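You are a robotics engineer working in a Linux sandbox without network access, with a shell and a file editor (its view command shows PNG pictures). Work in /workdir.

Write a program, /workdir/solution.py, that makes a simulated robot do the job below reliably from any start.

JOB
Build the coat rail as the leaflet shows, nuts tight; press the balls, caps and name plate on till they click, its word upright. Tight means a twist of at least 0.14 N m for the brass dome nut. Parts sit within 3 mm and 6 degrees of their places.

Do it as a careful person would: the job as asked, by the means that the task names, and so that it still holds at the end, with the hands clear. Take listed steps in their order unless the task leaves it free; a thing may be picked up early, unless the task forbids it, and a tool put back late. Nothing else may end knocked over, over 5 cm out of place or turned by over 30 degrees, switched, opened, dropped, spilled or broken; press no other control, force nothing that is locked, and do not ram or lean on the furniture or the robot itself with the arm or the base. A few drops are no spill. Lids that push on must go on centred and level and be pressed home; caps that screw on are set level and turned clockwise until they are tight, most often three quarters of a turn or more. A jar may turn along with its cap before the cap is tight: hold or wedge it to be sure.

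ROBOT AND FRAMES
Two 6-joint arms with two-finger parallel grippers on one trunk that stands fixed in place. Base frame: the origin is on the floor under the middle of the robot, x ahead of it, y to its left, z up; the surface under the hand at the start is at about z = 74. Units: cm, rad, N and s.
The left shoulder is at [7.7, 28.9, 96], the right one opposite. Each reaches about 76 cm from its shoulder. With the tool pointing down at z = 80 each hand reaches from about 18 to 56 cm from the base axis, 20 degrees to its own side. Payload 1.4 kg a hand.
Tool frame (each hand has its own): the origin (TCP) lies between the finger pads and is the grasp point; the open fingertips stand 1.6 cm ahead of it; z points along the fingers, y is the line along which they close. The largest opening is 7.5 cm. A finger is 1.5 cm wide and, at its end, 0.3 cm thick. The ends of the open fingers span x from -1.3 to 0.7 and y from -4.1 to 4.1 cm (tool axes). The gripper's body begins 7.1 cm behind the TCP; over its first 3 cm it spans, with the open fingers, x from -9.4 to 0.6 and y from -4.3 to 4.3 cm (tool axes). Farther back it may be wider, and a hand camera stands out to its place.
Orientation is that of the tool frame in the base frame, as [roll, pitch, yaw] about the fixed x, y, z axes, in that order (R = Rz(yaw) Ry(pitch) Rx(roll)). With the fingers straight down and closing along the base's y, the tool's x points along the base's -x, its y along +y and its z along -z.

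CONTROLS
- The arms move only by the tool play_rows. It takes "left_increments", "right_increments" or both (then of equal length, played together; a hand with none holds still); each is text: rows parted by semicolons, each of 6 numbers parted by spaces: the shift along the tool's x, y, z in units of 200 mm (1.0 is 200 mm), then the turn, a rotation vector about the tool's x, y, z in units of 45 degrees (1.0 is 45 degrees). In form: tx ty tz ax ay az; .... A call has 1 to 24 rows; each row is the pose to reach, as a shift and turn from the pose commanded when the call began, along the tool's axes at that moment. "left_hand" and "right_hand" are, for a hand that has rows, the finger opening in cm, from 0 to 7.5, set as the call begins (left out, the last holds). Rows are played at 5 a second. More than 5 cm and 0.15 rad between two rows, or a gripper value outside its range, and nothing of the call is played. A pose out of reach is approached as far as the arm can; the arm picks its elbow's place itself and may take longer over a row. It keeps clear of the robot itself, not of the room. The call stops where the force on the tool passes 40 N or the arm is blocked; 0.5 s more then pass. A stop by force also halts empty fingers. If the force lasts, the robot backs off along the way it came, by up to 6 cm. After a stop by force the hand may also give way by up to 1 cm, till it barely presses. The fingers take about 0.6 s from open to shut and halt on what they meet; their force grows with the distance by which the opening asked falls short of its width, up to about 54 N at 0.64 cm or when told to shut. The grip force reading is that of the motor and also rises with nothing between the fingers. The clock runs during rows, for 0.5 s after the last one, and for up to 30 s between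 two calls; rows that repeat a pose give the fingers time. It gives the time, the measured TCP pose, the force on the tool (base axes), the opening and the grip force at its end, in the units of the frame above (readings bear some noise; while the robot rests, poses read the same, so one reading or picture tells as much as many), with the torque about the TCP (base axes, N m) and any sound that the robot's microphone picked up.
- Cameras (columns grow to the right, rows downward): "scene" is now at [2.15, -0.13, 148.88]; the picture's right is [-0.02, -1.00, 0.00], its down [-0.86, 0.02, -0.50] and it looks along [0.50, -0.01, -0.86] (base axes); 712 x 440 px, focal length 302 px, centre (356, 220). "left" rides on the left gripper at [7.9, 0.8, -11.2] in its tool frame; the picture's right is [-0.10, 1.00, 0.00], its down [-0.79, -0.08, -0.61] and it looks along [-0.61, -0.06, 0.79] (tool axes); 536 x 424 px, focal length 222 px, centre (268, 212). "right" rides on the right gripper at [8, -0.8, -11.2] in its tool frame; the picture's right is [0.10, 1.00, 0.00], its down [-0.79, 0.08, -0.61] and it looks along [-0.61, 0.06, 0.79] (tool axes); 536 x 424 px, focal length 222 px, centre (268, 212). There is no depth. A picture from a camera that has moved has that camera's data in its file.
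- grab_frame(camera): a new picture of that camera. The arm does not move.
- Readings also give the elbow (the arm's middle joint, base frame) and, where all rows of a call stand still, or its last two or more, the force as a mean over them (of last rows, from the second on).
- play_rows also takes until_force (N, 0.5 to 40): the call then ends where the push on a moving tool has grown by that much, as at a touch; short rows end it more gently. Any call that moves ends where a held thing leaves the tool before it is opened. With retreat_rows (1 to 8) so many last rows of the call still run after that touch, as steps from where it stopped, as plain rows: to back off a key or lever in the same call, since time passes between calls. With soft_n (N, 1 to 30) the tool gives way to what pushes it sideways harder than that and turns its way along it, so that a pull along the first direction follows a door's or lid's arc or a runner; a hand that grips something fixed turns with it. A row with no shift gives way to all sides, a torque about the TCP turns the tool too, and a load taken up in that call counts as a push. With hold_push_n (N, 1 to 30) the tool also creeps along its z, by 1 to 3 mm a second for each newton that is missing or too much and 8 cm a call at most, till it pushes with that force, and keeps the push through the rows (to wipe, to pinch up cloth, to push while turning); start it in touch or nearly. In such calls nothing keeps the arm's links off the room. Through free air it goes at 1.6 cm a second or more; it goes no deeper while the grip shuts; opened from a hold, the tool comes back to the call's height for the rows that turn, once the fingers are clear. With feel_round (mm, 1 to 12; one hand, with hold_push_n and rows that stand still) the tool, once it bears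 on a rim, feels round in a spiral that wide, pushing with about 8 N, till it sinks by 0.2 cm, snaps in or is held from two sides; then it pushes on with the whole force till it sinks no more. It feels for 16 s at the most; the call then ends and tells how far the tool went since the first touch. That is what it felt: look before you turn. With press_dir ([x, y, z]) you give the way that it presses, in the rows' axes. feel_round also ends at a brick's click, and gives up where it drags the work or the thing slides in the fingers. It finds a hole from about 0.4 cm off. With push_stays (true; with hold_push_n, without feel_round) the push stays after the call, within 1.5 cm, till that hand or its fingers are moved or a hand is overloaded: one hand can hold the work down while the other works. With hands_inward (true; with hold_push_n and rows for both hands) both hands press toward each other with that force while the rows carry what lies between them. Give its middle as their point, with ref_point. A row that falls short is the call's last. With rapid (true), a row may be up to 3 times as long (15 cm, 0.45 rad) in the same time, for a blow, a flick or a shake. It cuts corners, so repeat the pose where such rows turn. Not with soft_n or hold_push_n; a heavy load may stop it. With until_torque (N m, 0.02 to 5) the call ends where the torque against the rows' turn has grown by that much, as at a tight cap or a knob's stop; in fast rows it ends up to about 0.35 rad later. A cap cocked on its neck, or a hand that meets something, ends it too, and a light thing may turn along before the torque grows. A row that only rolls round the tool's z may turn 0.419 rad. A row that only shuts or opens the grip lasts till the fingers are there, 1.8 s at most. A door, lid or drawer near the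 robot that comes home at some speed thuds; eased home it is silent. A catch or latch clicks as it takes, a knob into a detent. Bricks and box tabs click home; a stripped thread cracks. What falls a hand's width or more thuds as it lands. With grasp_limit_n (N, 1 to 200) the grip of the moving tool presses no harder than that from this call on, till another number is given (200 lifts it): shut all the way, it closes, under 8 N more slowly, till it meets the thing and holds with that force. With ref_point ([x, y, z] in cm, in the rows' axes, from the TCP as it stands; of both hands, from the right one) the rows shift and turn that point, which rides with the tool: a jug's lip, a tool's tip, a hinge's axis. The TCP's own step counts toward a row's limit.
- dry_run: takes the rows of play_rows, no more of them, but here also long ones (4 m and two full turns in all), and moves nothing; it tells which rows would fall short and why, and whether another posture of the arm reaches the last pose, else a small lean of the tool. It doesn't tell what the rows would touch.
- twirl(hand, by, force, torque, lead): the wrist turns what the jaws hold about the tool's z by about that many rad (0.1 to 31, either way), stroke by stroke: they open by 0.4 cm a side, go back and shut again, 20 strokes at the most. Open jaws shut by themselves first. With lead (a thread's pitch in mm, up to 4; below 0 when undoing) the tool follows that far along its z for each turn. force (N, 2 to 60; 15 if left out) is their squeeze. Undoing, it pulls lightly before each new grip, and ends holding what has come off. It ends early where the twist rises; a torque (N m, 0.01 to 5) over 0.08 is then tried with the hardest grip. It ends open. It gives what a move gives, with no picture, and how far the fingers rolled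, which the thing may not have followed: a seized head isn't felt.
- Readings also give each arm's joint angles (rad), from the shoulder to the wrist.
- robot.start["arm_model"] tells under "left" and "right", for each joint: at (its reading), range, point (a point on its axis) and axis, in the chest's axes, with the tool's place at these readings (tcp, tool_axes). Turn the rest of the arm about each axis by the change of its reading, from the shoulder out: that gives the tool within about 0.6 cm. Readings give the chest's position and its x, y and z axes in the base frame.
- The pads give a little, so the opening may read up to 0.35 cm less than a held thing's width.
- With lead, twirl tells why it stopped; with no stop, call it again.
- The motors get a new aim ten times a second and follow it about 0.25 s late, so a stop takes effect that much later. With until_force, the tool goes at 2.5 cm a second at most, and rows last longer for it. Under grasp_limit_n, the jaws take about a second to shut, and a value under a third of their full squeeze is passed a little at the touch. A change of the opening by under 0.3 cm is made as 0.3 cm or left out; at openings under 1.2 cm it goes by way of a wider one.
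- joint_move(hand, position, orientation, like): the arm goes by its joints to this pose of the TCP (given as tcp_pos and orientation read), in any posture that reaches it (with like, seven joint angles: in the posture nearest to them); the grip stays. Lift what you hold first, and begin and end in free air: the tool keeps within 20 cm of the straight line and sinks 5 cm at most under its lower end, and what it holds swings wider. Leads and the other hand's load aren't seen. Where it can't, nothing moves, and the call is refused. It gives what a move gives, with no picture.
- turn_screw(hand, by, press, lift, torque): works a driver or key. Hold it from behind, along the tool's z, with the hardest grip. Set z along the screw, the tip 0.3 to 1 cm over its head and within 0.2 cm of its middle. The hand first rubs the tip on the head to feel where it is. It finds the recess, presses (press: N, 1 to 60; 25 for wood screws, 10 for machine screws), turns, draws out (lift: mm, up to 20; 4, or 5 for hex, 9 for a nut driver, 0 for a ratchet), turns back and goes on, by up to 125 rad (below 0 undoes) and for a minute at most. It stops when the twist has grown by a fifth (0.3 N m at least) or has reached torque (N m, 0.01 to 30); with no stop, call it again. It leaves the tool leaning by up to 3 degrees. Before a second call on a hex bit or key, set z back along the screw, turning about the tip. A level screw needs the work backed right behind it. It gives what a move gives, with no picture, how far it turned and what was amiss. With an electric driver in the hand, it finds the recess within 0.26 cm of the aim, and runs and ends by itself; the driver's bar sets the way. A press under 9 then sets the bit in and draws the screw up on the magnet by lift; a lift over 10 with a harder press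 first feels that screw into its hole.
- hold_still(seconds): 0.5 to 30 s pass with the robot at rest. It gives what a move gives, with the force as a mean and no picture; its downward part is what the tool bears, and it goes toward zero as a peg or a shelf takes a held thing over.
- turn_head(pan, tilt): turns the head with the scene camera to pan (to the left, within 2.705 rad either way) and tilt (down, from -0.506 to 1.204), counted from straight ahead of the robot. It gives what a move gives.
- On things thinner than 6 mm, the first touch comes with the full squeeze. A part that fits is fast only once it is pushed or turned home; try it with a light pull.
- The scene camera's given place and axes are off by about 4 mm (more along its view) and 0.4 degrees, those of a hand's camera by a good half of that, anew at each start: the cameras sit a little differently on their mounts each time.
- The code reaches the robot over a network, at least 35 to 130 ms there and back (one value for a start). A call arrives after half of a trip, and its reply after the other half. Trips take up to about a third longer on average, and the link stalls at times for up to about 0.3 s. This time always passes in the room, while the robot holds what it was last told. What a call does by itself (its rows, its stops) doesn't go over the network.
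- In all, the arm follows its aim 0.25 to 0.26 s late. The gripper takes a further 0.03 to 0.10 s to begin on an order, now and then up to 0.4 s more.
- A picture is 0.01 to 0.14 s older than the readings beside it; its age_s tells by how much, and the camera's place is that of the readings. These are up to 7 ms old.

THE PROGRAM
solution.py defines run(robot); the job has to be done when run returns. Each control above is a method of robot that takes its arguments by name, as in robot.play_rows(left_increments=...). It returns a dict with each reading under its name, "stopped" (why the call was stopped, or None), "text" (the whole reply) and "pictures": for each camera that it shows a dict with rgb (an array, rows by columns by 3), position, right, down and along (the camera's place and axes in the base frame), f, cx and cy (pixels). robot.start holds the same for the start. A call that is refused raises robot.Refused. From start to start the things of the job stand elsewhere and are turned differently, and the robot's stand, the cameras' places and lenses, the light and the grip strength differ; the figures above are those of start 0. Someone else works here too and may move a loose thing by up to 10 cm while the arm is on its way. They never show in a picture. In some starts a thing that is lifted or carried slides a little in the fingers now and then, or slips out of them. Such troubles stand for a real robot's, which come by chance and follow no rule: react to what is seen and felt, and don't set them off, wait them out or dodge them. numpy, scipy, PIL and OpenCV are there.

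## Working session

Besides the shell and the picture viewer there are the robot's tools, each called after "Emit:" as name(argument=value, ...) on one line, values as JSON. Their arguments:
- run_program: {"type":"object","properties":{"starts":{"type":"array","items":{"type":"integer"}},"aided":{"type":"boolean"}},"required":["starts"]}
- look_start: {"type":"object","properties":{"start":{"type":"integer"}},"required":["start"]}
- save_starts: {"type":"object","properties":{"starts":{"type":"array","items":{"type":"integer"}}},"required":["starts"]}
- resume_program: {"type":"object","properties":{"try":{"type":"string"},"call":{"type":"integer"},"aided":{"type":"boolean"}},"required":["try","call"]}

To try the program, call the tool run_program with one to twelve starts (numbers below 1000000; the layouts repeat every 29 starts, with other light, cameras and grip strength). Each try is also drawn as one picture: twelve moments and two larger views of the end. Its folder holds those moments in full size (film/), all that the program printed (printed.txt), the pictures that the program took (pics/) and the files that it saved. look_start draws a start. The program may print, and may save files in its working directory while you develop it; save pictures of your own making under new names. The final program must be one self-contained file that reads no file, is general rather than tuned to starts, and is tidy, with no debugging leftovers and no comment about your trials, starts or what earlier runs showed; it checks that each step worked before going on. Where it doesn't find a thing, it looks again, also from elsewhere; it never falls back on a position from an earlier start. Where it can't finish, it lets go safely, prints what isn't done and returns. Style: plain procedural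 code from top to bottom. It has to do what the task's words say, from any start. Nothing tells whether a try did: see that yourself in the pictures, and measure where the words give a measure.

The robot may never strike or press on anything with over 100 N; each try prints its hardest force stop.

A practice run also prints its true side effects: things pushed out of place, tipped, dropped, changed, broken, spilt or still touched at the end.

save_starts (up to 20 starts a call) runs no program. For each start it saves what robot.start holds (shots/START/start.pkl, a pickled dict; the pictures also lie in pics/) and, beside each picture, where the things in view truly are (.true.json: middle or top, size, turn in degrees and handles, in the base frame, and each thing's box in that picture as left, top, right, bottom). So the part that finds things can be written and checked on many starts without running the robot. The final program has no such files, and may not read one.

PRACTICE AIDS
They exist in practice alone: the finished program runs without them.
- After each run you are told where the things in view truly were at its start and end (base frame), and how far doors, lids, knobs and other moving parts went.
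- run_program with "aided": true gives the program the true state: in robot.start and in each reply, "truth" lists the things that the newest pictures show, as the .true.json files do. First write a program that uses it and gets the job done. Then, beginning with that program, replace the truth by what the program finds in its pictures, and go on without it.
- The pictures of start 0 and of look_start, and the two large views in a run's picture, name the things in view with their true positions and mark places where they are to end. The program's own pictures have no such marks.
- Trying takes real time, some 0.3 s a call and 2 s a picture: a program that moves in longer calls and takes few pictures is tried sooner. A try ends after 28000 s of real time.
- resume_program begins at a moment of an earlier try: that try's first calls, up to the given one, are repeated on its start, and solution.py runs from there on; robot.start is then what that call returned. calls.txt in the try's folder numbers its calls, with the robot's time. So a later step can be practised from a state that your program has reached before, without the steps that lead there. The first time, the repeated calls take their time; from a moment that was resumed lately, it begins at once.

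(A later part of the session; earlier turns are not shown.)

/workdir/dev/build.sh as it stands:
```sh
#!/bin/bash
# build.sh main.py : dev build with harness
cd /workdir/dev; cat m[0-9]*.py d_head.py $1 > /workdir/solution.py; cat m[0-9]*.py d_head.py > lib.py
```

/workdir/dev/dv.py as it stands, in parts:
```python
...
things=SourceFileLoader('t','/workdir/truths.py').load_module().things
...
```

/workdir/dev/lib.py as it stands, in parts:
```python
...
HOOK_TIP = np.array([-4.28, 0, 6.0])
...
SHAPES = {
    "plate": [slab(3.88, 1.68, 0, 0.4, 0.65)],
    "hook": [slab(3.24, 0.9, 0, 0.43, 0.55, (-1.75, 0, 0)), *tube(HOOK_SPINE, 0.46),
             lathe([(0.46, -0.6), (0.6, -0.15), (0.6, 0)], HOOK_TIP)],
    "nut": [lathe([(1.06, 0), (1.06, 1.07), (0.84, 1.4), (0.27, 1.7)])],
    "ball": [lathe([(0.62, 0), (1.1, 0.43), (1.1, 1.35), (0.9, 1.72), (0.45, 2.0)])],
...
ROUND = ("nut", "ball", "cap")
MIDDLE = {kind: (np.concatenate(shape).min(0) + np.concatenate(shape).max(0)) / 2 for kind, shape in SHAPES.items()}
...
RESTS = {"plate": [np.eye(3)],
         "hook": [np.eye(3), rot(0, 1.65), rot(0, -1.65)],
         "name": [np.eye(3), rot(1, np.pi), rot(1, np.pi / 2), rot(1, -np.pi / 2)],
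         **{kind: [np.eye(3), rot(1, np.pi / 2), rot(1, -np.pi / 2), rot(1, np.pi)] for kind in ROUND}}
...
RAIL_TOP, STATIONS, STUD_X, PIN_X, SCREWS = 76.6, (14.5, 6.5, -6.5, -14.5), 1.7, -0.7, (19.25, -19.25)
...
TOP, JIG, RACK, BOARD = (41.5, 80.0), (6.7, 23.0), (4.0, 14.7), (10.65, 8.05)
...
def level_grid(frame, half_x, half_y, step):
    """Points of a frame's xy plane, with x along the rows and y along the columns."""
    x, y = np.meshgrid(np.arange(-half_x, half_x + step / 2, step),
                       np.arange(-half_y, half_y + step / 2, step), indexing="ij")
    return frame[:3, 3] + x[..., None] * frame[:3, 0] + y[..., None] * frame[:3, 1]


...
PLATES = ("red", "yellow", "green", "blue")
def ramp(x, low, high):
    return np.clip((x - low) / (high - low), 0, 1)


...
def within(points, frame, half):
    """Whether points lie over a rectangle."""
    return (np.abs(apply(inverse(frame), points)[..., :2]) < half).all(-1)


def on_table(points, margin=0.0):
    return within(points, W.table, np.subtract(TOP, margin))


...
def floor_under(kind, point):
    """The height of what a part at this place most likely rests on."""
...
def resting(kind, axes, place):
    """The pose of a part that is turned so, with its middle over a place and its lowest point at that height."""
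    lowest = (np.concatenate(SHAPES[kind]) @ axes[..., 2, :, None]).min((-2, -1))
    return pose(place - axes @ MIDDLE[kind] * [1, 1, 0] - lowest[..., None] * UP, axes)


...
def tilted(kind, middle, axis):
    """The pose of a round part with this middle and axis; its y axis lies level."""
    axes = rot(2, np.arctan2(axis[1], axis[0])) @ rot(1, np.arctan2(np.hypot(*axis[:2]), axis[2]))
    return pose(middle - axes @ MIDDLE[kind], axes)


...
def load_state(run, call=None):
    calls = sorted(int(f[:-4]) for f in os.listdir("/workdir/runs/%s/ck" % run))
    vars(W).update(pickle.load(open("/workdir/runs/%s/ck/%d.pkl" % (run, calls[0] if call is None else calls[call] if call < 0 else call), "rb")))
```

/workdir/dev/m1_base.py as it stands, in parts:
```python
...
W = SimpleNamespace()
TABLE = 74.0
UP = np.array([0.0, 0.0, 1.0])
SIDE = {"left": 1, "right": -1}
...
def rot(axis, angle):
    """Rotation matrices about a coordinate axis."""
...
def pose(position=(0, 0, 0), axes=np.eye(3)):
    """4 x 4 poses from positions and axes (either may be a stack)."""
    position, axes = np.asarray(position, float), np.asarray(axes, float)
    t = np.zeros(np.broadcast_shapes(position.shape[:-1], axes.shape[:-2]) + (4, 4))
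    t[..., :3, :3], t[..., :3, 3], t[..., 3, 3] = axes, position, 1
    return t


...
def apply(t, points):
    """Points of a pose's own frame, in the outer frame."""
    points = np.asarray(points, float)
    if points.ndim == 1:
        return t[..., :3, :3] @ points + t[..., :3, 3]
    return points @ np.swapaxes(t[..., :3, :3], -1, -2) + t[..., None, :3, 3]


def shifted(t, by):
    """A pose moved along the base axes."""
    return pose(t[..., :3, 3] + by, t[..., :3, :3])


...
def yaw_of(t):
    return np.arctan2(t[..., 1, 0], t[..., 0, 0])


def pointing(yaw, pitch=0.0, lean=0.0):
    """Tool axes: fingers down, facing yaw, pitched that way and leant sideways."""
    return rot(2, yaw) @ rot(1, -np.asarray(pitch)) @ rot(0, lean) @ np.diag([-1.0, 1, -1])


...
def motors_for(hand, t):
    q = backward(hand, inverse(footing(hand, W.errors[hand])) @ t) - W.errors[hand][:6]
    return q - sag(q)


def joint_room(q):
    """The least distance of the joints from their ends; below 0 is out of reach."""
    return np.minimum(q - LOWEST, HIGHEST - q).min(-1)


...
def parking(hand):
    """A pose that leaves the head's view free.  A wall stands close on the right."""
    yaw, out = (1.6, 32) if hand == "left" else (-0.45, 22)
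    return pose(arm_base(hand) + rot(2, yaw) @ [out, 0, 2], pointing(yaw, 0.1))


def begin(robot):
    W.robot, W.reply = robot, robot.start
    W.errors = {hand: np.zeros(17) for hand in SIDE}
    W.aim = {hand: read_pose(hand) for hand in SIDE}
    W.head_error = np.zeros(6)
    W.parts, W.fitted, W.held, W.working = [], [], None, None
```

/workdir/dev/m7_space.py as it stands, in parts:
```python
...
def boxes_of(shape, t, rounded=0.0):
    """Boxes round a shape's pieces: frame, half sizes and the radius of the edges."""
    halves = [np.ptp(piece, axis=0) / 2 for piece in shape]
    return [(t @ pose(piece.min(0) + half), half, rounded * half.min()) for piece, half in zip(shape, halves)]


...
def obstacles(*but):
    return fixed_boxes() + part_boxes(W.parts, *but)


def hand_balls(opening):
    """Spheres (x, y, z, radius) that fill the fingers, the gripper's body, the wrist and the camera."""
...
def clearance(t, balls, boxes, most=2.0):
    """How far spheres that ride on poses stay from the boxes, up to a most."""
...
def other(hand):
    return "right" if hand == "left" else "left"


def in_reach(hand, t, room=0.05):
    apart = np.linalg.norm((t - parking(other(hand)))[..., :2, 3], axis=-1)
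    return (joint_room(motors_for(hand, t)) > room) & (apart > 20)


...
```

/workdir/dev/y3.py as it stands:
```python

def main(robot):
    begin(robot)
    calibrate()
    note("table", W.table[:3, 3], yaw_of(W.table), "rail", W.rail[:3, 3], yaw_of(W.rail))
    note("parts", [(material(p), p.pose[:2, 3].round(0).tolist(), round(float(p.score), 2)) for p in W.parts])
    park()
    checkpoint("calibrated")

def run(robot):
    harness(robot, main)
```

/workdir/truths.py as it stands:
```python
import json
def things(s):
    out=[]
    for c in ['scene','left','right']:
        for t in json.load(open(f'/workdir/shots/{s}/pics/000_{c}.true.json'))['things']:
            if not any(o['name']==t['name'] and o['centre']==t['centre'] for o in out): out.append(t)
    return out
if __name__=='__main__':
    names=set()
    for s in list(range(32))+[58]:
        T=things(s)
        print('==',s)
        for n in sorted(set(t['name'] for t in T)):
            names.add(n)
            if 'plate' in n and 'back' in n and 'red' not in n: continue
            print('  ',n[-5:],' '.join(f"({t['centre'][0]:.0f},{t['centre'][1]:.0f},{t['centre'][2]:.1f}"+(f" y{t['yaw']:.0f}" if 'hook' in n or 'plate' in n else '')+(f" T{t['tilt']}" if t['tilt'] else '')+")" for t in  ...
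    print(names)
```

Emit:
run_program(starts=[0,1,2,3,4,5,6,7,8,9])

```text
start 0: the program ran to its end; ended at 120 s after 72 calls; force stops 0; side effects: none; picture: runs/023_start0/film.png
truly, at the start (base frame, cm): red back plate middle [40.7, 13.0, 75.7], turned -90.0 degrees; swan neck hook middle [48.6, 45.2, 77.3], turned 95.0 degrees; yellow back plate middle [40.7, 26.9, 75.7], turned -90.0 degrees; swan neck hook middle [66.1, 22.2, 77.3], turned -37.0 degrees; green back plate middle [40.7, 5.9, 75.7], turned -90.0 degrees; swan neck hook middle [47.9, 52.4, 77.3], turned 115.0 degrees; blue back plate middle [40.7, 19.9, 75.7], turned -90.0 degrees; swan neck hook middle [38.1, 47.3, 77.3], turned -8.0 degrees; brass dome nut middle [35.5, 3.9, 75.1], turned 83.0 degrees; white ball middle [55.3, -29.9, 75.9], turned 141.0 degrees; brass dome nut middle [38.0, -23.7, 74.9], turned -32.0 degrees; white ball middle [41.4, -37.6, 75.0], turned -2.0 degrees; brass dome nut middle [64.5, -8.5, 74.9], turned -35.0 degrees; white ball middle [45.9, 8.2, 75.1], turned -93.0 degrees; brass dome nut middle [40.3, 9.9, 75.6], turned 142.0 degrees; white ball middle [67.4, -16.5, 75.0], turned -115.0 degrees
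truly, at the end (base frame, cm): red back plate middle [40.7, 13.0, 75.7], turned -90.0 degrees; swan neck hook middle [48.6, 45.2, 77.3], turned 95.0 degrees; yellow back plate middle [40.7, 26.9, 75.7], turned -90.0 degrees; swan neck hook middle [66.1, 22.2, 77.3], turned -37.0 degrees; green back plate middle [40.7, 5.9, 75.7], turned -90.0 degrees; swan neck hook middle [47.9, 52.4, 77.3], turned 115.0 degrees; blue back plate middle [40.7, 19.9, 75.7], turned -90.0 degrees; swan neck hook middle [38.1, 47.3, 77.3], turned -8.0 degrees; brass dome nut middle [35.5, 3.9, 75.1], turned 83.0 degrees; white ball middle [55.3, -29.9, 75.9], turned 141.0 degrees; brass dome nut middle [38.0, -23.7, 74.9], turned -32.0 degrees; white ball middle [41.4, -37.6, 75.0], turned -2.0 degrees; brass dome nut middle [64.5, -8.5, 74.9], turned -35.0 degrees; white ball middle [45.9, 8.2, 75.1], turned -93.0 degrees; brass dome nut middle [40.3, 9.9, 75.6], turned 142.0 degrees; white ball middle [67.4, -16.5, 75.0], turned -115.0 degrees

start 1: the program ran to its end; ended at 114 s after 68 calls; force stops 0; side effects: none; picture: runs/023_start1/film.png
truly, at the start (base frame, cm): red back plate middle [36.9, 14.2, 75.7], turned -93.0 degrees; swan neck hook middle [34.2, 42.4, 77.3], turned 47.0 degrees; yellow back plate middle [37.6, 28.2, 75.7], turned -93.0 degrees; swan neck hook middle [38.9, 63.1, 77.3], turned 2.0 degrees; green back plate middle [36.5, 7.2, 75.7], turned -93.0 degrees; swan neck hook middle [37.3, 51.4, 77.3], turned -136.0 degrees; blue back plate middle [37.2, 21.2, 75.7], turned -93.0 degrees; swan neck hook middle [56.9, 51.5, 77.3], turned -177.0 degrees; brass dome nut middle [45.8, 12.0, 74.9], turned 116.0 degrees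; white ball middle [51.5, -29.0, 75.0], turned 72.0 degrees; brass dome nut middle [30.5, -8.6, 74.9], turned -130.0 degrees; white ball middle [56.9, -5.1, 75.0], turned -17.0 degrees; brass dome nut middle [39.8, -4.6, 74.9], turned 73.0 degrees; white ball middle [41.2, -26.9, 75.0], turned 115.0 degrees; brass dome nut middle [43.0, 7.2, 74.9], turned -142.0 degrees; white ball middle [69.7, -10.9, 75.0], turned -158.0 degrees
truly, at the end (base frame, cm): red back plate middle [36.9, 14.2, 75.7], turned -93.0 degrees; swan neck hook middle [34.2, 42.4, 77.3], turned 47.0 degrees; yellow back plate middle [37.6, 28.2, 75.7], turned -93.0 degrees; swan neck hook middle [38.9, 63.1, 77.3], turned 2.0 degrees; green back plate middle [36.5, 7.2, 75.7], turned -93.0 degrees; swan neck hook middle [37.3, 51.4, 77.3], turned -136.0 degrees; blue back plate middle [37.2, 21.2, 75.7], turned -93.0 degrees; swan neck hook middle [56.9, 51.5, 77.3], turned -177.0 degrees; brass dome nut middle [45.8, 12.0, 74.9], turned 116.0 degrees; white ball middle [51.5, -29.0, 75.0], turned 72.0 degrees; brass dome nut middle [30.5, -8.6, 74.9], turned -130.0 degrees; white ball middle [56.9, -5.1, 75.0], turned -17.0 degrees; brass dome nut middle [39.8, -4.6, 74.9], turned 73.0 degrees; white ball middle [41.2, -26.9, 75.0], turned 115.0 degrees; brass dome nut middle [43.0, 7.2, 74.9], turned -142.0 degrees; white ball middle [69.7, -10.9, 75.0], turned -158.0 degrees

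start 2: the program ran to its end; ended at 116 s after 69 calls; force stops 0; side effects: none; picture: runs/023_start2/film.png
truly, at the start (base frame, cm): red back plate middle [27.7, 26.7, 75.7], turned -91.0 degrees; swan neck hook middle [64.2, 68.9, 77.3], turned -170.0 degrees; yellow back plate middle [27.9, 40.7, 75.7], turned -91.0 degrees; swan neck hook middle [44.0, 61.0, 77.3], turned -21.0 degrees; green back plate middle [27.6, 19.7, 75.7], turned -91.0 degrees; swan neck hook middle [29.0, 49.3, 77.3], turned -85.0 degrees; blue back plate middle [27.8, 33.7, 75.7], turned -91.0 degrees; swan neck hook middle [55.1, 66.6, 77.3], turned -78.0 degrees; brass dome nut middle [34.4, -11.3, 74.9], turned -39.0 degrees; white ball middle [27.2, -4.1, 75.0], turned 124.0 degrees; white ball middle [31.1, 5.0, 75.1], turned 64.0 degrees; brass dome nut middle [25.5, 0.9, 74.9], turned -132.0 degrees; white ball middle [44.8, -7.3, 76.0], turned 173.0 degrees; brass dome nut middle [52.9, -5.5, 75.7], turned 98.0 degrees; white ball middle [21.0, -3.1, 75.0], turned 64.0 degrees; copper cover cap middle [49.6, -13.3, 76.3], turned -110.0 degrees
truly, at the end (base frame, cm): red back plate middle [27.7, 26.7, 75.7], turned -91.0 degrees; swan neck hook middle [64.2, 68.9, 77.3], turned -170.0 degrees; yellow back plate middle [27.9, 40.7, 75.7], turned -91.0 degrees; swan neck hook middle [44.0, 61.0, 77.3], turned -21.0 degrees; green back plate middle [27.6, 19.7, 75.7], turned -91.0 degrees; swan neck hook middle [29.0, 49.3, 77.3], turned -85.0 degrees; blue back plate middle [27.8, 33.7, 75.7], turned -91.0 degrees; swan neck hook middle [55.1, 66.6, 77.3], turned -78.0 degrees; brass dome nut middle [34.4, -11.3, 74.9], turned -39.0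 degrees; white ball middle [27.2, -4.1, 75.0], turned 124.0 degrees; brass dome nut middle [19.1, 21.9, 74.9], turned -130.0 degrees; white ball middle [31.1, 5.0, 75.1], turned 64.0 degrees; brass dome nut middle [25.5, 0.9, 74.9], turned -132.0 degrees; white ball middle [40.3, -7.7, 76.0], turned -79.0 degrees; brass dome nut middle [52.9, -5.5, 75.7], turned 98.0 degrees; white ball middle [21.0, -3.1, 75.0], turned 64.0 degrees

start 3: the program ran to its end; ended at 117 s after 69 calls; force stops 0; side effects: none; picture: runs/023_start3/film.png
truly, at the start (base frame, cm): red back plate middle [34.4, 26.1, 75.7], turned -92.0 degrees; swan neck hook middle [35.0, 58.3, 77.3], turned -82.0 degrees; yellow back plate middle [34.9, 40.1, 75.7], turned -92.0 degrees; green back plate middle [34.2, 19.1, 75.7], turned -92.0 degrees; swan neck hook middle [31.9, 49.9, 77.3], turned -58.0 degrees; blue back plate middle [34.6, 33.1, 75.7], turned -92.0 degrees; swan neck hook middle [58.8, 57.7, 77.3], turned 3.0 degrees; brass dome nut middle [36.3, -23.3, 74.9], turned 174.0 degrees; white ball middle [26.6, -5.3, 75.0], turned -32.0 degrees; brass dome nut middle [44.9, -2.3, 75.7], turned 127.0 degrees; white ball middle [51.3, -21.5, 75.0], turned 38.0 degrees; brass dome nut middle [30.6, 5.4, 74.9], turned -149.0 degrees; white ball middle [59.1, 24.7, 75.0], turned 120.0 degrees; brass dome nut middle [31.1, 0.1, 74.9], turned -44.0 degrees; white ball middle [59.1, 10.1, 75.0], turned -117.0 degrees; copper cover cap middle [46.6, -14.4, 76.3], turned -91.0 degrees
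truly, at the end (base frame, cm): red back plate middle [34.4, 26.1, 75.7], turned -92.0 degrees; swan neck hook middle [35.0, 58.3, 77.3], turned -82.0 degrees; yellow back plate middle [34.9, 40.1, 75.7], turned -92.0 degrees; swan neck hook middle [41.0, 67.9, 77.3], turned -158.0 degrees; green back plate middle [34.2, 19.1, 75.7], turned -92.0 degrees; swan neck hook middle [31.9, 49.9, 77.3], turned -58.0 degrees; blue back plate middle [34.6, 33.1, 75.7], turned -92.0 degrees; swan neck hook middle [58.8, 57.7, 77.3], turned 3.0 degrees; brass dome nut middle [36.3, -23.3, 74.9], turned 174.0 degrees; white ball middle [26.6, -5.3, 75.0], turned -32.0 degrees; brass dome nut middle [44.9, -2.3, 75.7], turned 127.0 degrees; white ball middle [51.3, -21.5, 75.0], turned 38.0 degrees; brass dome nut middle [30.6, 5.4, 74.9], turned -149.0 degrees; white ball middle [59.1, 24.7, 75.0], turned 120.0 degrees; brass dome nut middle [31.1, 0.1, 74.9], turned -44.0 degrees; white ball middle [59.1, 10.1, 75.0], turned -117.0 degrees

start 4: the program ran to its end; ended at 111 s after 68 calls; force stops 0; side effects: none; picture: runs/023_start4/film.png
truly, at the start (base frame, cm): red back plate middle [38.4, 28.7, 75.7], turned -90.0 degrees; swan neck hook middle [35.6, 55.3, 77.3], turned -6.0 degrees; yellow back plate middle [38.4, 42.7, 75.7], turned -90.0 degrees; swan neck hook middle [51.3, 58.9, 77.3], turned -28.0 degrees; green back plate middle [38.4, 21.7, 75.7], turned -90.0 degrees; swan neck hook middle [57.6, 70.8, 77.3], turned 165.0 degrees; blue back plate middle [38.4, 35.7, 75.7], turned -90.0 degrees; swan neck hook middle [43.5, 73.1, 77.3], turned -71.0 degrees; brass dome nut middle [30.7, 23.5, 74.9], turned 69.0 degrees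; white ball middle [65.5, 4.5, 75.0], turned 158.0 degrees; brass dome nut middle [34.7, 11.0, 74.9], turned 73.0 degrees; white ball middle [43.5, 13.0, 75.0], turned 17.0 degrees; brass dome nut middle [42.9, -17.8, 74.9], turned -76.0 degrees; white ball middle [65.1, -15.5, 75.0], turned 76.0 degrees; brass dome nut middle [64.2, 8.9, 74.9], turned -95.0 degrees; white ball middle [51.4, -21.3, 75.0], turned -140.0 degrees
truly, at the end (base frame, cm): red back plate middle [38.4, 28.7, 75.7], turned -90.0 degrees; swan neck hook middle [35.6, 55.3, 77.3], turned -6.0 degrees; yellow back plate middle [38.4, 42.7, 75.7], turned -90.0 degrees; swan neck hook middle [51.3, 58.9, 77.3], turned -28.0 degrees; green back plate middle [38.4, 21.7, 75.7], turned -90.0 degrees; swan neck hook middle [57.6, 70.8, 77.3], turned 165.0 degrees; blue back plate middle [38.4, 35.7, 75.7], turned -90.0 degrees; swan neck hook middle [43.5, 73.1, 77.3], turned -71.0 degrees; brass dome nut middle [30.7, 23.5, 74.9], turned 69.0 degrees; white ball middle [65.5, 4.5, 75.0], turned 158.0 degrees; brass dome nut middle [34.7, 11.0, 74.9], turned 73.0 degrees; white ball middle [43.5, 13.0, 75.0], turned 17.0 degrees; brass dome nut middle [42.9, -17.8, 74.9], turned -76.0 degrees; white ball middle [65.1, -15.5, 75.0], turned 76.0 degrees; brass dome nut middle [64.2, 8.9, 74.9], turned -95.0 degrees; white ball middle [51.4, -21.3, 75.0], turned -140.0 degrees

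start 5: the program ran to its end; ended at 118 s after 72 calls; force stops 0; side effects: none; picture: runs/023_start5/film.png
truly, at the start (base frame, cm): red back plate middle [29.2, 15.9, 75.7], turned -87.0 degrees; swan neck hook middle [48.1, 46.0, 77.3], turned 71.0 degrees; yellow back plate middle [28.6, 29.8, 75.7], turned -87.0 degrees; swan neck hook middle [55.4, 22.6, 77.3], turned 40.0 degrees; green back plate middle [29.6, 8.9, 75.7], turned -87.0 degrees; swan neck hook middle [59.9, 44.7, 77.3], turned -93.0 degrees; blue back plate middle [28.9, 22.9, 75.7], turned -87.0 degrees; swan neck hook middle [30.7, 42.6, 77.3], turned 10.0 degrees; brass dome nut middle [26.8, -28.1, 74.9], turned -165.0 degrees; white ball middle [19.4, 5.5, 75.0], turned 136.0 degrees; brass dome nut middle [20.1, -11.4, 74.9], turned -146.0 degrees; white ball middle [26.4, -20.9, 75.0], turned 142.0 degrees; brass dome nut middle [39.1, -16.4, 76.1], turned 180.0 degrees; white ball middle [32.1, -10.2, 75.0], turned -50.0 degrees; brass dome nut middle [28.5, 0.0, 74.8], turned 42.0 degrees; white ball middle [27.5, -9.7, 75.0], turned -169.0 degrees
truly, at the end (base frame, cm): red back plate middle [29.2, 15.9, 75.7], turned -87.0 degrees; swan neck hook middle [48.1, 46.0, 77.3], turned 71.0 degrees; yellow back plate middle [28.6, 29.8, 75.7], turned -87.0 degrees; swan neck hook middle [55.4, 22.6, 77.3], turned 40.0 degrees; green back plate middle [29.6, 8.9, 75.7], turned -87.0 degrees; swan neck hook middle [59.9, 44.7, 77.3], turned -93.0 degrees; blue back plate middle [28.9, 22.9, 75.7], turned -87.0 degrees; swan neck hook middle [30.7, 42.6, 77.3], turned 10.0 degrees; brass dome nut middle [26.8, -28.1, 74.9], turned -165.0 degrees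; white ball middle [19.4, 5.5, 75.0], turned 136.0 degrees; brass dome nut middle [20.1, -11.4, 74.9], turned -146.0 degrees; white ball middle [26.4, -20.9, 75.0], turned 142.0 degrees; brass dome nut middle [39.1, -16.4, 76.1], turned 180.0 degrees; white ball middle [32.1, -10.2, 75.0], turned -50.0 degrees; brass dome nut middle [28.5, 0.0, 74.8], turned 42.0 degrees; white ball middle [27.5, -9.7, 75.0], turned -169.0 degrees

start 6: the program ran to its end; ended at 112 s after 68 calls; force stops 0; side effects: none; picture: runs/023_start6/film.png
truly, at the start (base frame, cm): red back plate middle [29.8, 30.5, 75.7], turned -87.0 degrees; swan neck hook middle [37.9, 63.0, 77.3], turned 147.0 degrees; yellow back plate middle [29.1, 44.4, 75.7], turned -87.0 degrees; swan neck hook middle [28.9, 59.3, 77.3], turned -93.0 degrees; green back plate middle [30.1, 23.5, 75.7], turned -87.0 degrees; swan neck hook middle [29.6, 53.1, 77.3], turned 83.0 degrees; blue back plate middle [29.5, 37.5, 75.7], turned -87.0 degrees; swan neck hook middle [62.5, 75.8, 77.3], turned -113.0 degrees; brass dome nut middle [30.4, -1.4, 74.9], turned 1.0 degrees; white ball middle [31.1, -15.7, 75.0], turned 48.0 degrees; brass dome nut middle [53.2, -17.3, 74.9], turned -37.0 degrees; white ball middle [61.6, -13.5, 75.2], turned 66.0 degrees; brass dome nut middle [29.2, 17.9, 75.1], turned 84.0 degrees; white ball middle [40.2, 28.5, 75.0], turned -22.0 degrees; brass dome nut middle [31.9, 2.8, 74.9], turned 91.0 degrees; white ball middle [62.9, -6.2, 75.0], turned 126.0 degrees
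truly, at the end (base frame, cm): red back plate middle [29.8, 30.5, 75.7], turned -87.0 degrees; swan neck hook middle [37.9, 63.0, 77.3], turned 147.0 degrees; yellow back plate middle [29.1, 44.4, 75.7], turned -87.0 degrees; swan neck hook middle [28.9, 59.3, 77.3], turned -93.0 degrees; green back plate middle [30.1, 23.5, 75.7], turned -87.0 degrees; swan neck hook middle [29.6, 53.1, 77.3], turned 83.0 degrees; blue back plate middle [29.5, 37.5, 75.7], turned -87.0 degrees; swan neck hook middle [62.5, 75.8, 77.3], turned -113.0 degrees; brass dome nut middle [30.4, -1.4, 74.9], turned 1.0 degrees; white ball middle [31.1, -15.7, 75.0], turned 48.0 degrees; brass dome nut middle [53.2, -17.3, 74.9], turned -37.0 degrees; white ball middle [61.6, -13.5, 75.2], turned 66.0 degrees; brass dome nut middle [29.2, 17.9, 75.1], turned 84.0 degrees; white ball middle [40.2, 28.5, 75.0], turned -22.0 degrees; brass dome nut middle [31.9, 2.8, 74.9], turned 91.0 degrees; white ball middle [62.9, -6.2, 75.0], turned 126.0 degrees

start 7: the program ran to its end; ended at 115 s after 69 calls; force stops 0; side effects: none; picture: runs/023_start7/film.png
truly, at the start (base frame, cm): red back plate middle [28.5, 17.9, 75.7], turned -92.0 degrees; swan neck hook middle [25.1, 44.2, 77.3], turned -77.0 degrees; yellow back plate middle [28.9, 31.9, 75.7], turned -92.0 degrees; green back plate middle [28.2, 10.9, 75.7], turned -92.0 degrees; blue back plate middle [28.7, 24.9, 75.7], turned -92.0 degrees; swan neck hook middle [69.2, 56.2, 77.3], turned -119.0 degrees; brass dome nut middle [57.6, 5.0, 74.9], turned 109.0 degrees; white ball middle [38.3, -25.3, 75.0], turned -137.0 degrees; brass dome nut middle [44.2, -22.6, 74.9], turned -114.0 degrees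; white ball middle [30.1, -6.1, 75.0], turned -49.0 degrees; brass dome nut middle [53.9, -15.6, 75.7], turned 78.0 degrees; white ball middle [40.2, -8.1, 76.0], turned 111.0 degrees; brass dome nut middle [28.9, 15.0, 75.4], turned 143.0 degrees; white ball middle [57.9, -1.9, 75.0], turned -68.0 degrees; copper cover cap middle [46.1, -15.3, 76.3], turned -87.0 degrees; copper cover cap middle [51.2, -3.8, 76.3], turned -87.0 degrees
truly, at the end (base frame, cm): red back plate middle [28.5, 17.9, 75.7], turned -92.0 degrees; swan neck hook middle [25.1, 44.2, 77.3], turned -77.0 degrees; yellow back plate middle [28.9, 31.9, 75.7], turned -92.0 degrees; swan neck hook middle [30.2, 65.0, 77.3], turned 6.0 degrees; green back plate middle [28.2, 10.9, 75.7], turned -92.0 degrees; swan neck hook middle [41.5, 70.8, 77.3], turned -3.0 degrees; blue back plate middle [28.7, 24.9, 75.7], turned -92.0 degrees; swan neck hook middle [69.2, 56.2, 77.3], turned -119.0 degrees; brass dome nut middle [57.6, 5.0, 74.9], turned 109.0 degrees; white ball middle [38.3, -25.3, 75.0], turned -137.0 degrees; brass dome nut middle [44.2, -22.6, 74.9], turned -114.0 degrees; white ball middle [30.1, -6.1, 75.0], turned -49.0 degrees; brass dome nut middle [53.9, -15.6, 75.7], turned 78.0 degrees; white ball middle [40.2, -8.1, 76.0], turned 111.0 degrees; brass dome nut middle [28.9, 15.0, 75.4], turned 143.0 degrees; white ball middle [57.9, -1.9, 75.0], turned -68.0 degrees

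start 8: the program ran to its end; ended at 111 s after 69 calls; force stops 0; side effects: none; picture: runs/023_start8/film.png
truly, at the start (base frame, cm): red back plate middle [32.0, 28.9, 75.7], turned -92.0 degrees; swan neck hook middle [31.3, 56.5, 77.3], turned -29.0 degrees; yellow back plate middle [32.6, 42.9, 75.7], turned -92.0 degrees; swan neck hook middle [40.6, 65.4, 77.3], turned -124.0 degrees; green back plate middle [31.7, 21.9, 75.7], turned -92.0 degrees; blue back plate middle [32.3, 35.9, 75.7], turned -92.0 degrees; swan neck hook middle [55.5, 61.1, 77.3], turned 60.0 degrees; brass dome nut middle [51.7, -4.7, 75.7], turned -30.0 degrees; white ball middle [40.5, -19.6, 75.0], turned 28.0 degrees; brass dome nut middle [47.8, -18.2, 74.9], turned -9.0 degrees; white ball middle [61.7, -2.4, 75.0], turned 162.0 degrees; brass dome nut middle [64.7, 7.9, 74.8], turned -59.0 degrees; white ball middle [25.9, 3.9, 75.0], turned -101.0 degrees; brass dome nut middle [27.6, -2.0, 74.9], turned -78.0 degrees; white ball middle [39.5, 22.3, 75.0], turned 73.0 degrees; copper cover cap middle [47.8, -11.8, 76.3], turned -88.0 degrees
truly, at the end (base frame, cm): red back plate middle [32.0, 28.9, 75.7], turned -92.0 degrees; swan neck hook middle [31.3, 56.5, 77.3], turned -29.0 degrees; yellow back plate middle [32.6, 42.9, 75.7], turned -92.0 degrees; swan neck hook middle [40.6, 65.4, 77.3], turned -124.0 degrees; green back plate middle [31.7, 21.9, 75.7], turned -92.0 degrees; swan neck hook middle [30.3, 71.0, 77.3], turned 101.0 degrees; blue back plate middle [32.3, 35.9, 75.7], turned -92.0 degrees; swan neck hook middle [55.5, 61.1, 77.3], turned 60.0 degrees; brass dome nut middle [51.7, -4.7, 75.7], turned -30.0 degrees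; white ball middle [40.5, -19.6, 75.0], turned 28.0 degrees; brass dome nut middle [47.8, -18.2, 74.9], turned -9.0 degrees; white ball middle [61.7, -2.4, 75.0], turned 162.0 degrees; brass dome nut middle [64.7, 7.9, 74.8], turned -59.0 degrees; white ball middle [25.9, 3.9, 75.0], turned -101.0 degrees; brass dome nut middle [27.6, -2.0, 74.9], turned -78.0 degrees; white ball middle [39.5, 22.3, 75.0], turned 73.0 degrees

start 9: the program ran to its end; ended at 114 s after 68 calls; force stops 0; side effects: none; picture: runs/023_start9/film.png
truly, at the start (base frame, cm): red back plate middle [48.0, 10.5, 75.7], turned -90.0 degrees; swan neck hook middle [57.6, 38.1, 77.3], turned -90.0 degrees; yellow back plate middle [48.0, 24.5, 75.7], turned -90.0 degrees; swan neck hook middle [79.7, 41.4, 77.3], turned 12.0 degrees; green back plate middle [48.0, 3.5, 75.7], turned -90.0 degrees; swan neck hook middle [73.5, 42.2, 77.3], turned 16.0 degrees; blue back plate middle [48.0, 17.5, 75.7], turned -90.0 degrees; swan neck hook middle [62.2, 49.4, 77.3], turned 71.0 degrees; brass dome nut middle [41.8, -15.6, 74.9], turned -138.0 degrees; white ball middle [43.5, -6.9, 75.0], turned -169.0 degrees; brass dome nut middle [66.2, -28.8, 75.7], turned -125.0 degrees; white ball middle [47.3, -3.8, 75.0], turned 89.0 degrees; brass dome nut middle [75.1, -31.7, 74.9], turned 73.0 degrees; white ball middle [52.8, -10.3, 75.0], turned -160.0 degrees; brass dome nut middle [40.7, 0.5, 74.9], turned -44.0 degrees; white ball middle [51.0, -26.1, 75.9], turned -138.0 degrees
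truly, at the end (base frame, cm): red back plate middle [48.0, 10.5, 75.7], turned -90.0 degrees; swan neck hook middle [57.6, 38.1, 77.3], turned -90.0 degrees; yellow back plate middle [48.0, 24.5, 75.7], turned -90.0 degrees; swan neck hook middle [79.7, 41.4, 77.3], turned 12.0 degrees; green back plate middle [48.0, 3.5, 75.7], turned -90.0 degrees; swan neck hook middle [73.5, 42.2, 77.3], turned 16.0 degrees; blue back plate middle [48.0, 17.5, 75.7], turned -90.0 degrees; swan neck hook middle [62.2, 49.4, 77.3], turned 71.0 degrees; brass dome nut middle [41.8, -15.6, 74.9], turned -138.0 degrees; white ball middle [43.5, -6.9, 75.0], turned -169.0 degrees; brass dome nut middle [66.2, -28.8, 75.7], turned -125.0 degrees; white ball middle [47.3, -3.8, 75.0], turned 89.0 degrees; brass dome nut middle [75.1, -31.7, 74.9], turned 73.0 degrees; white ball middle [52.8, -10.3, 75.0], turned -160.0 degrees; brass dome nut middle [40.7, 0.5, 74.9], turned -44.0 degrees; white ball middle [51.0, -26.1, 75.9], turned -138.0 degrees
```

```bash
cd /workdir/dev
cat > m90_plan.py <<'E'


# ------------------------------------------------------------------- grips

# In the tool frame: where the pads meet a part, the fingers' corners, and spheres
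# at the gripper's body and camera, which are the first to touch a floor.
PAD = np.array([-0.1, 0, 1.05])
TIPS = np.array([[0.7, 0, 1.6], [-0.9, 0, 1.6], [-1.3, 0, 1.2]])
BULK = np.array([[-9.4, 4.3, -5.5, 0.5], [-9.4, -4.3, -5.5, 0.5], [8.4, 0, -11.6, 2.4]])
# The turns about its own axis that leave a part as it is, clockwise.
TURNS = {"plate": pose(axes=rot(2, [0, np.pi])), "hook": pose()[None], "name": pose()[None],
         **{kind: pose(axes=rot(2, -np.radians(np.arange(0, 360, 10)))) for kind in ROUND}}


def tip_height(t):
    return apply(t, TIPS)[..., 2].min(-1)


def level_grip(t, floor):
    """Whether the fingers close level and the rest of the hand stays above a floor."""
    return ((apply(t, BULK[:, :3])[..., 2] - BULK[:, 3]).min(-1) > floor) & (np.abs(t[..., 2, 1]) < 0.2)


def grips_on(kind, contact, width, yaws, pitches, low=0.2, cost=0.0, final=True):
    """Grips round a point of a part, with the fingers at least low above whatever side it rests on."""
    yaw, pitch = (np.radians(angles).ravel() for angles in np.meshgrid(yaws, pitches))
    t = pose(contact, pointing(yaw, pitch)) @ pose(-PAD)
    for rest in RESTS[kind]:
        lying = resting(kind, rest, np.zeros(3)) @ t
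        rise = np.maximum(low - tip_height(lying), 0)
        t = shifted(t, np.outer(rise * level_grip(lying, -rise), rest[2]))
    grips = np.recarray(len(t), [("pose", float, (4, 4)), ("width", float), ("cost", float), ("final", bool)])
    grips.pose, grips.width, grips.cost = t, width, cost + 0.5 * np.minimum(np.abs(pitch - 0.2), 1)
    grips.final = final & level_grip(t, 0)
    return grips


def all_grips():
    steep, all_round = np.arange(-30, 51, 10), np.arange(-170, 181, 10)
    grips = {
        "plate": [grips_on("plate", [x, 0, 0.2], 3.36, [0], steep, low, abs(x) + cost)
                  for x in (0, -1, 1) for low, cost in ((-0.25, 0), (-0.03, 2.5))],
        "hook": [grips_on("hook", [-2.4, 0, 0.2], 1.8, [0, 180], steep, -0.03),
                 grips_on("hook", HOOK_TIP - [0, 0, 0.2], 1.2, np.arange(0, 360, 22.5), np.arange(-30, 141, 10), 0.1, 1, False)],
        "nut": [grips_on("nut", [0, 0, 0.65], 2.14, [0], all_round)],
        "ball": [grips_on("ball", [0, 0, 0.85], 2.2, [0], all_round, 0.25)],
        "cap": [grips_on("cap", [0, 0, 0.5], 2.05, [0], all_round)],
        "name": [grips_on("name", [0, 0, 0.5], 5.54, [0, 180], all_round),
                 grips_on("name", [0, 0, 0.5], 2.6, [90, 270], steep)]}
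    return {kind: np.concatenate(sets).view(np.recarray) for kind, sets in grips.items()}


GRIPS = all_grips()


def hand_room(tools, opening, boxes, heights=(0.3,), stride=1):
    """How clear the hand is at these heights above tool poses, with a margin round its bulk."""
    balls = hand_balls(opening)[::-stride]
    balls[:, 3] += 0.5 * ramp(balls[:, 2], -1, -10)
    return np.concatenate([clearance(shifted(tools[i:i + 400, None], np.outer(heights, UP)), balls, boxes, 0.6).min(1)
                           for i in range(0, len(tools), 400)])


def effort(hand, tools, widths, boxes, possible=True, rough=False):
    """How awkward it is to grip at these tool poses; infinite where it cannot be done."""
    cost = np.where(np.broadcast_to(possible, tools.shape[:-2]), 0.0, np.inf)
    for height in (0, 2.5):
        which = np.isfinite(cost)
        room = reach_room(hand, shifted(tools[which], height * UP))
        cost[which] += np.where(room > 0.04, 0.7 * ramp(room, 0.4, 0), np.inf)
    for width in np.unique(widths):
        which = np.isfinite(cost) & (widths == width)
        if which.any():
            loose = hand_room(tools[which], width + 1.6, boxes, stride=3 if rough else 1)
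            tight = loose if rough else hand_room(tools[which], width + 0.8, boxes, (0.3, 1.2, 2.4))
            cost[which] += np.where(tight > 0.12, 2 * ramp(loose, 0.25, -0.2), np.inf)
    return cost


def over(floor, tools):
    """Tool poses raised as far as their fingers would reach below a floor, and by how much."""
    rise = np.maximum(floor - tip_height(tools), 0)
    return shifted(tools, rise[..., None] * UP), rise


def free_strokes(cost):
    """For each turn of a hand about a nut, how many more steps it can go clockwise."""
    return np.cumprod([np.roll(np.isfinite(cost), -i, -1) for i in range(1, 19)], 0).sum(0)


def seat_effort(hand, kind, seat, grips, boxes):
    """The tool poses and costs of fitting a part, for each grip and each turn of the part."""
    tools = over(seat[2, 3], (seat @ TURNS[kind])[None] @ grips.pose[:, None])[0]
    cost = effort(hand, tools, grips.width[:, None], boxes, grips.final[:, None])
    if kind == "nut":
        strokes = free_strokes(cost)
        cost += np.where(strokes >= 4, 14 / np.maximum(strokes, 1), np.inf)
    return tools, cost


def put_effort(hand, places, grips, boxes, rough=False):
    """The tool poses and costs of putting a part on the table, and how far it is left to drop."""
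    tools, drop = over(TABLE, places[..., None, :, :] @ grips.pose)
    cost = effort(hand, tools, grips.width, boxes, (drop < 0.33) & level_grip(tools, TABLE), rough)
    return tools, cost + 3 * drop, drop


def free_spots(kind, boxes):
    """Well spread places on the table that have room for a part, and how crowded they are."""
    size = np.linalg.norm((np.concatenate(SHAPES[kind]) - MIDDLE[kind])[:, :2], axis=1).max()
    spots = level_grid(pose([44, 0, TABLE]), 21, 66, 1.5).reshape(-1, 3)
    distance = np.hypot(spots[:, 0] - 6, np.abs(spots[:, 1]) - 30)
    spots = spots[on_table(spots, size + 3) & (distance < 56)]
    room = clearance(pose(spots + 0.3 * UP), np.zeros((1, 4)), boxes[1:], size + 6) - size
    liking, chosen = room - 0.03 * np.abs(spots[:, 1]) - 0.05 * spots[:, 0] + W.rng.random(len(room)) * W.whim, []
    liking[room < 1.5] = -np.inf
    while np.isfinite(liking.max()) and len(chosen) < 30:
        chosen.append(liking.argmax())
        spacing = 5 if abs(spots[chosen[-1], 1]) < 15 else 9
        liking[np.linalg.norm(spots - spots[chosen[-1]], axis=1) < spacing] = -np.inf
    return spots[chosen], ramp(room[chosen], 6, 1)


def staging(part, to_seat, boxes):
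    """Ways of putting a part down to take it anew, till it is in a grip that suits its seat.

    Returns the poses on the table, the cost from each on, and the cost from each hand and grip on."""
    kind, grips = part.kind, GRIPS[part.kind]
    overturned = part.pose[2, 2] < 0.4 and kind not in ("plate", "hook")
    rests, leans = (np.array(RESTS[kind]), np.array([0, 0.22, -0.22])) if overturned else (np.eye(3)[None], np.zeros(1))
    axes = rot(2, np.radians(np.arange(0, 360, 30))) @ rot(1, leans)[:, None] @ rests[:, None, None]
    spots, crowding = free_spots(kind, boxes)
    places = resting(kind, axes, spots[:, None, None, None])
    # The axes are hand, spot, rest, lean, yaw and grip.
    put, drop = map(np.array, zip(*[put_effort(hand, places, grips, boxes, True)[1:] for hand in SIDE]))
    take = np.where(drop < 0.06, put + grips.cost, np.inf)[:, :, :, :1]
    to_put = np.full(to_seat.shape, np.inf)
    for _ in range(4):
        onward = np.where(rests[:, 2:, 2] > 0.9, np.minimum(to_seat, to_put)[:, None], to_put[:, None])
        rest_of_way = (take + onward[:, None, :, None, None]).min((0, 5))
        if kind in ROUND:
            standing = np.abs(rests[:, 2, 2]) > 0.9
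            rest_of_way[:, standing] = rest_of_way[:, standing].min(-1, keepdims=True)
        rest_of_way = rest_of_way + 2.5 + crowding[:, None, None, None] + 3 * np.abs(leans)[:, None]
        to_put = (put + rest_of_way[..., None]).min((1, 2, 3, 4))
    return places.reshape(-1, 4, 4), rest_of_way.ravel(), to_put


def stands_level(part):
    """Whether a part is upright on something flat, and so fit to go straight to its seat."""
    middle = apply(part.pose, MIDDLE[part.kind])
    return (part.pose[2, 2] > 0.995 and abs(part.pose[2, 3] - floor_under(part.kind, middle)) < 0.45
            and (part.kind == "plate" or not within(middle, W.rack, np.add(RACK, 0.8))))


def plan(part, seat, hands):
    """The best way to take a part with one of these hands; with no seat it is only to be put aside.

    The plan's places are None if the part can go straight to its seat."""
    kind, grips, boxes = part.kind, GRIPS[part.kind], obstacles(part)
    lowest = apply(part.pose, np.concatenate(SHAPES[kind]))[:, 2].min()
    sunk = np.clip(floor_under(kind, apply(part.pose, MIDDLE[kind])) - lowest, 0, 0.3) * UP
    poses = part.pose @ TURNS[kind]
    tools = shifted(poses, sunk)[:, None] @ grips.pose
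    near = boxes + (boxes_of(SHAPES[kind], shifted(part.pose, sunk), 0.9) if kind == "hook" else [])
    take = np.array([effort(hand, tools, grips.width, near, level_grip(tools, TABLE) & (hand in hands)) for hand in SIDE])
    take += grips.cost + 4 * np.abs(tools[..., 2, 1]) + W.rng.random(take.shape) * W.whim
    if not np.isfinite(take).any():
        return None
    to_seat, total = np.zeros((2, len(grips))), np.full(take.shape, np.inf)
    if seat is not None:
        to_seat = np.array([seat_effort(hand, kind, seat, grips, boxes)[1].min(1) for hand in SIDE])
        total = take + to_seat[:, None] if stands_level(part) else total
    places = onward = None
    if not total.min() < take.min() + to_seat.min() + 2.5:
        *ways, to_put = staging(part, to_seat, boxes)
        if (take + to_put[:, None]).min() < total.min():
            total, (places, onward) = take + to_put[:, None], ways
    if not np.isfinite(total.min()):
        return None
    hand, turned, grip = np.unravel_index(total.argmin(), total.shape)
    width = grips.width[grip]
    roomy = hand_room(tools[turned, grip][None], width + 1.6, near, (0.3, 1.2, 2.4))[0] > 0.15
    return SimpleNamespace(hand=list(SIDE)[hand], pose=poses[turned], grip=grips[grip:grip + 1].copy(), cost=total.min(),
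                           opening=width + (1.5 if roomy else 0.85), places=places, onward=onward)
E
python - <<'E'
s=open('m7_space.py').read()
s=s.replace('''def in_reach(hand, t, room=0.05):
    apart = np.linalg.norm((t - parking(other(hand)))[..., :2, 3], axis=-1)
    return (joint_room(motors_for(hand, t)) > room) & (apart > 20)
''','''def reach_room(hand, t):
    """How far the joints are from their ends at these poses; below 0 is out of reach or near the other hand."""
    apart = np.linalg.norm((t - parking(other(hand)))[..., :2, 3], axis=-1)
    return np.where(apart > 20, joint_room(motors_for(hand, t)), -1)


def in_reach(hand, t, room=0.05):
    return reach_room(hand, t) > room
''')
open('m7_space.py','w').write(s)
s=open('m1_base.py').read()
s=s.replace('''    W.parts, W.fitted, W.held, W.working = [], [], None, None
''','''    W.parts, W.fitted, W.held, W.working = [], [], None, None
    # After a mishap, choices are varied at random by this whim.
    W.rng, W.whim = np.random.default_rng(0), 0.0
''')
open('m1_base.py','w').write(s)
E
cat > t14.py <<'E'
from dv import *
import glob
SEAT={"plate":(0.5,0),"hook":(STUD_X,.4),"nut":(STUD_X,.83),"ball":(STUD_X+HOOK_TIP[0],6.4),"cap":(0,0),"name":(0,0)}
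def desc(t): 
    return 'y%.0f p%.0f'%(np.degrees(np.arctan2(-t[0,1],t[1,1])),np.degrees(np.arctan2(-t[2,0],-t[2,2])))
for s in sys.argv[1].split(','):
    run=sorted(glob.glob('/workdir/runs/02[3-5]_start%s'%s))[-1].split('/')[-1]; load_state(run); W.rng=np.random.default_rng(0); W.whim=0
    T=things(int(s)); out=[]; t0=time.time()
    for p in W.parts:
        if p.kind in ('nut','ball'):
            c=apply(p.pose,MIDDLE[p.kind]); a=min([a for a in T if p.kind in a['name']],key=lambda a:np.linalg.norm(a['centre']-c))
            if np.linalg.norm(a['centre']-c)<2:
                p.pose=tilted(p.kind,np.array(a['centre']),rot(2,np.radians(a['yaw']))@rot(1,np.radians(a['tilt']))@UP)
    for kind in ("plate","hook","nut","ball","cap","name"):
        for k,y in enumerate(SCREWS if kind=='cap' else [0] if kind=='name' else STATIONS):
            seat=W.rail@pose([SEAT[kind][0],y,SEAT[kind][1]])
            cands=sorted([p for p in W.parts if p.kind==kind and (kind!='plate' or p.colour==PLATES[k])],key=lambda p:np.linalg.norm((p.pose-seat)[:3,3]))
            txt=''
            for p in cands:
                ok=False
                for n in range(6):
                    w=plan(p,seat,SIDE)
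                    if w is None: txt+=' FAIL(%.0f,%.0f T%.0f Y%.0f)'%(*p.pose[:2,3],np.degrees(np.arccos(min(p.pose[2,2],1))),np.degrees(yaw_of(p.pose))); break
                    txt+=w.hand[0].upper()+('c' if w.grip.width[0]==1.2 else '')
                    if w.places is None: ok=True; txt+='%d'%np.round(np.degrees(np.arctan2(-w.grip.pose[0,2,0],-w.grip.pose[0,2,2])))+'(%.1f)'%w.cost; break
                    tools,c,_=put_effort(w.hand,w.places,w.grip,obstacles(p)); c=c[:,0]+w.onward
                    if not np.isfinite(c.min()): txt+=' NOPUT'; break
                    P=w.places[c.argmin()]; ax=P[:3,2]*[1,1,abs(P[2,2])>.5] if kind in ROUND else None
                    if kind in ROUND and abs(P[2,2])>.5: ax=ax*UP+1e-9
                    p.pose=resting(kind,tilted(kind,np.zeros(3),ax)[:3,:3],apply(P,MIDDLE[kind])*[1,1,0]+TABLE*UP) if kind in ROUND else P
                if ok: break
            out.append(txt)
            if cands:
                W.parts=[q for q in W.parts if q is not p]; p.pose=seat; W.fitted.append(p)
        out.append('|')
    print(s,'rail %.0f,%.0f'%tuple(W.rail[:2,3]),' '.join(out),'%.0fs'%(time.time()-t0),flush=True)
E
export OMP_NUM_THREADS=1 OPENBLAS_NUM_THREADS=1; ./build.sh y3.py; (python t14.py 0,1,2,3,4 & python t14.py 5,6,7,8,9; wait)
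```

```text
0 rail 54,10 L20(1.6) L10(0.0) R40(1.1) L30(1.5) | L40(1.3) LL10(0.0) LL20(0.1) L30(0.4) | RLL10(1.3) RL10(1.4) RL30(3.7) R30(3.7) |  FAIL(46,9 T90 Y-93)RL30(0.2)  FAIL(46,9 T90 Y-93)R50(0.3)  FAIL(46,9 T90 Y-93)R30(0.2)  FAIL(46,9 T90 Y-93) | RL10(0.0) R30(0.2) |  FAIL(40,-5 T0 Y84) | 4s
5 rail 44,14 L-10(0.2) L-10(0.6) L0(0.1) L0(1.1) | LL10(0.0) LL10(0.0) L0(0.8) L20(0.1) | LLL-10(1.1) LL-10(1.1) LL0(1.2) RL10(1.3) | L10(0.0) L10(0.0) R-30(1.0) L40(0.2) | RL10(0.0) R10(0.0) | LL0(0.1) | 4s
1 rail 54,19 L10(0.0) L10(0.2) L10(0.0) L20(0.8) | LL10(0.0) L10(0.0) L10(0.9) L20(0.1) | L10(1.6) L10(1.3) L10(1.7) L20(3.3) | L40(0.7)  FAIL(70,-11 T0 Y0)L50(0.3)  FAIL(70,-11 T0 Y0)R40(0.3)  FAIL(70,-11 T0 Y0) | L50(0.3) R40(0.2) |  FAIL(66,2 T0 Y12) | 1s
6 rail 48,30 L0(0.8) L0(0.4) L0(0.7) L0(0.8) | LL0(0.4) L-10(2.9) L10(0.0) LcL20(0.1) | RL10(1.3) L0(1.2) L0(1.2) RL0(1.2) | L10(0.1) L10(0.1) L20(0.1)  FAIL(31,106 T0 Y0) | L50(0.3) R40(0.2) | LL0(0.1) | 2s
2 rail 44,30 L-10(1.0) L-10(0.5) L-10(0.5) L-10(1.0) | L0(0.1) L10(0.0) L40(1.4) LcL0(0.5) | L-10(1.2) L30(3.7) L-10(1.1)  | LLLL10(0.0) L10(0.0) LL10(0.0) L-10(0.2) | L50(0.4) R30(0.2) | RL0(0.9) | 4s
7 rail 44,25  FAIL(28,18 T0 Y0) L-10(0.5) L0(0.1) L0(0.9) | L-10(0.4) LcL10(0.0) L10(0.0) L20(0.1) | LL-10(1.1) L20(3.1) RL-10(1.1) R30(3.7) | L40(0.2) L10(0.0) LLL10(0.0) R20(0.2) | L40(0.2) R10(0.1) | LL0(0.1) | 3s
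3 rail 50,25 L10(0.0) L10(0.0) L10(0.0) L10(0.3) | L10(0.0) LcL30(0.2) L10(0.0) LL10(0.2) | L10(1.4) L20(2.4) L10(1.7) RL20(2.4) | L30(0.2) L30(0.2) L20(0.1) R30(0.2) | L40(0.2) R30(0.2) | L0(2.0) | 1s
4 rail 54,25 L10(0.1) L10(0.0) L10(0.0) L10(0.3) | L20(0.1) L10(0.0) LcL10(0.0) L30(0.2) | L10(2.5) LL10(1.3) L10(1.3) L30(4.0) | L10(0.0) L40(0.3) R50(0.3) R40(0.2) | L40(0.2) R40(0.2) | RL0(0.4) | 1s
8 rail 48,30 L0(0.6) L0(0.1) L0(0.3) L0(0.4) | LcL10(0.0) L10(0.0) L10(0.0) LL0(0.2) | LRL10(1.3) L30(3.7) L0(1.2) RL0(1.2) | L10(0.2) L10(0.0) R50(0.3) L40(0.2) | L20(0.3) R40(0.2) |  FAIL(68,3 T0 Y168) | 3s
9 rail 64,10 L30(0.2) L30(0.3) L40(0.9) R50(3.4) | L30(0.2) LcL30(0.2)  FAIL(80,44 T0 Y96)LcL40(0.3)  FAIL(80,44 T0 Y96) | L30(4.2)  FAIL(42,-16 T0 Y0) FAIL(66,-29 T0 Y0) FAIL(75,-32 T0 Y0)  FAIL(42,-16 T0 Y0) FAIL(66,-29 T0 Y0)  FAIL(42,-16 T0 Y0) | L30(0.2) L40(0.2) L40(0.2) R40(0.2) | RL50(0.3) R40(0.3) |  FAIL(46,-14 T0 Y96) | 2s
```

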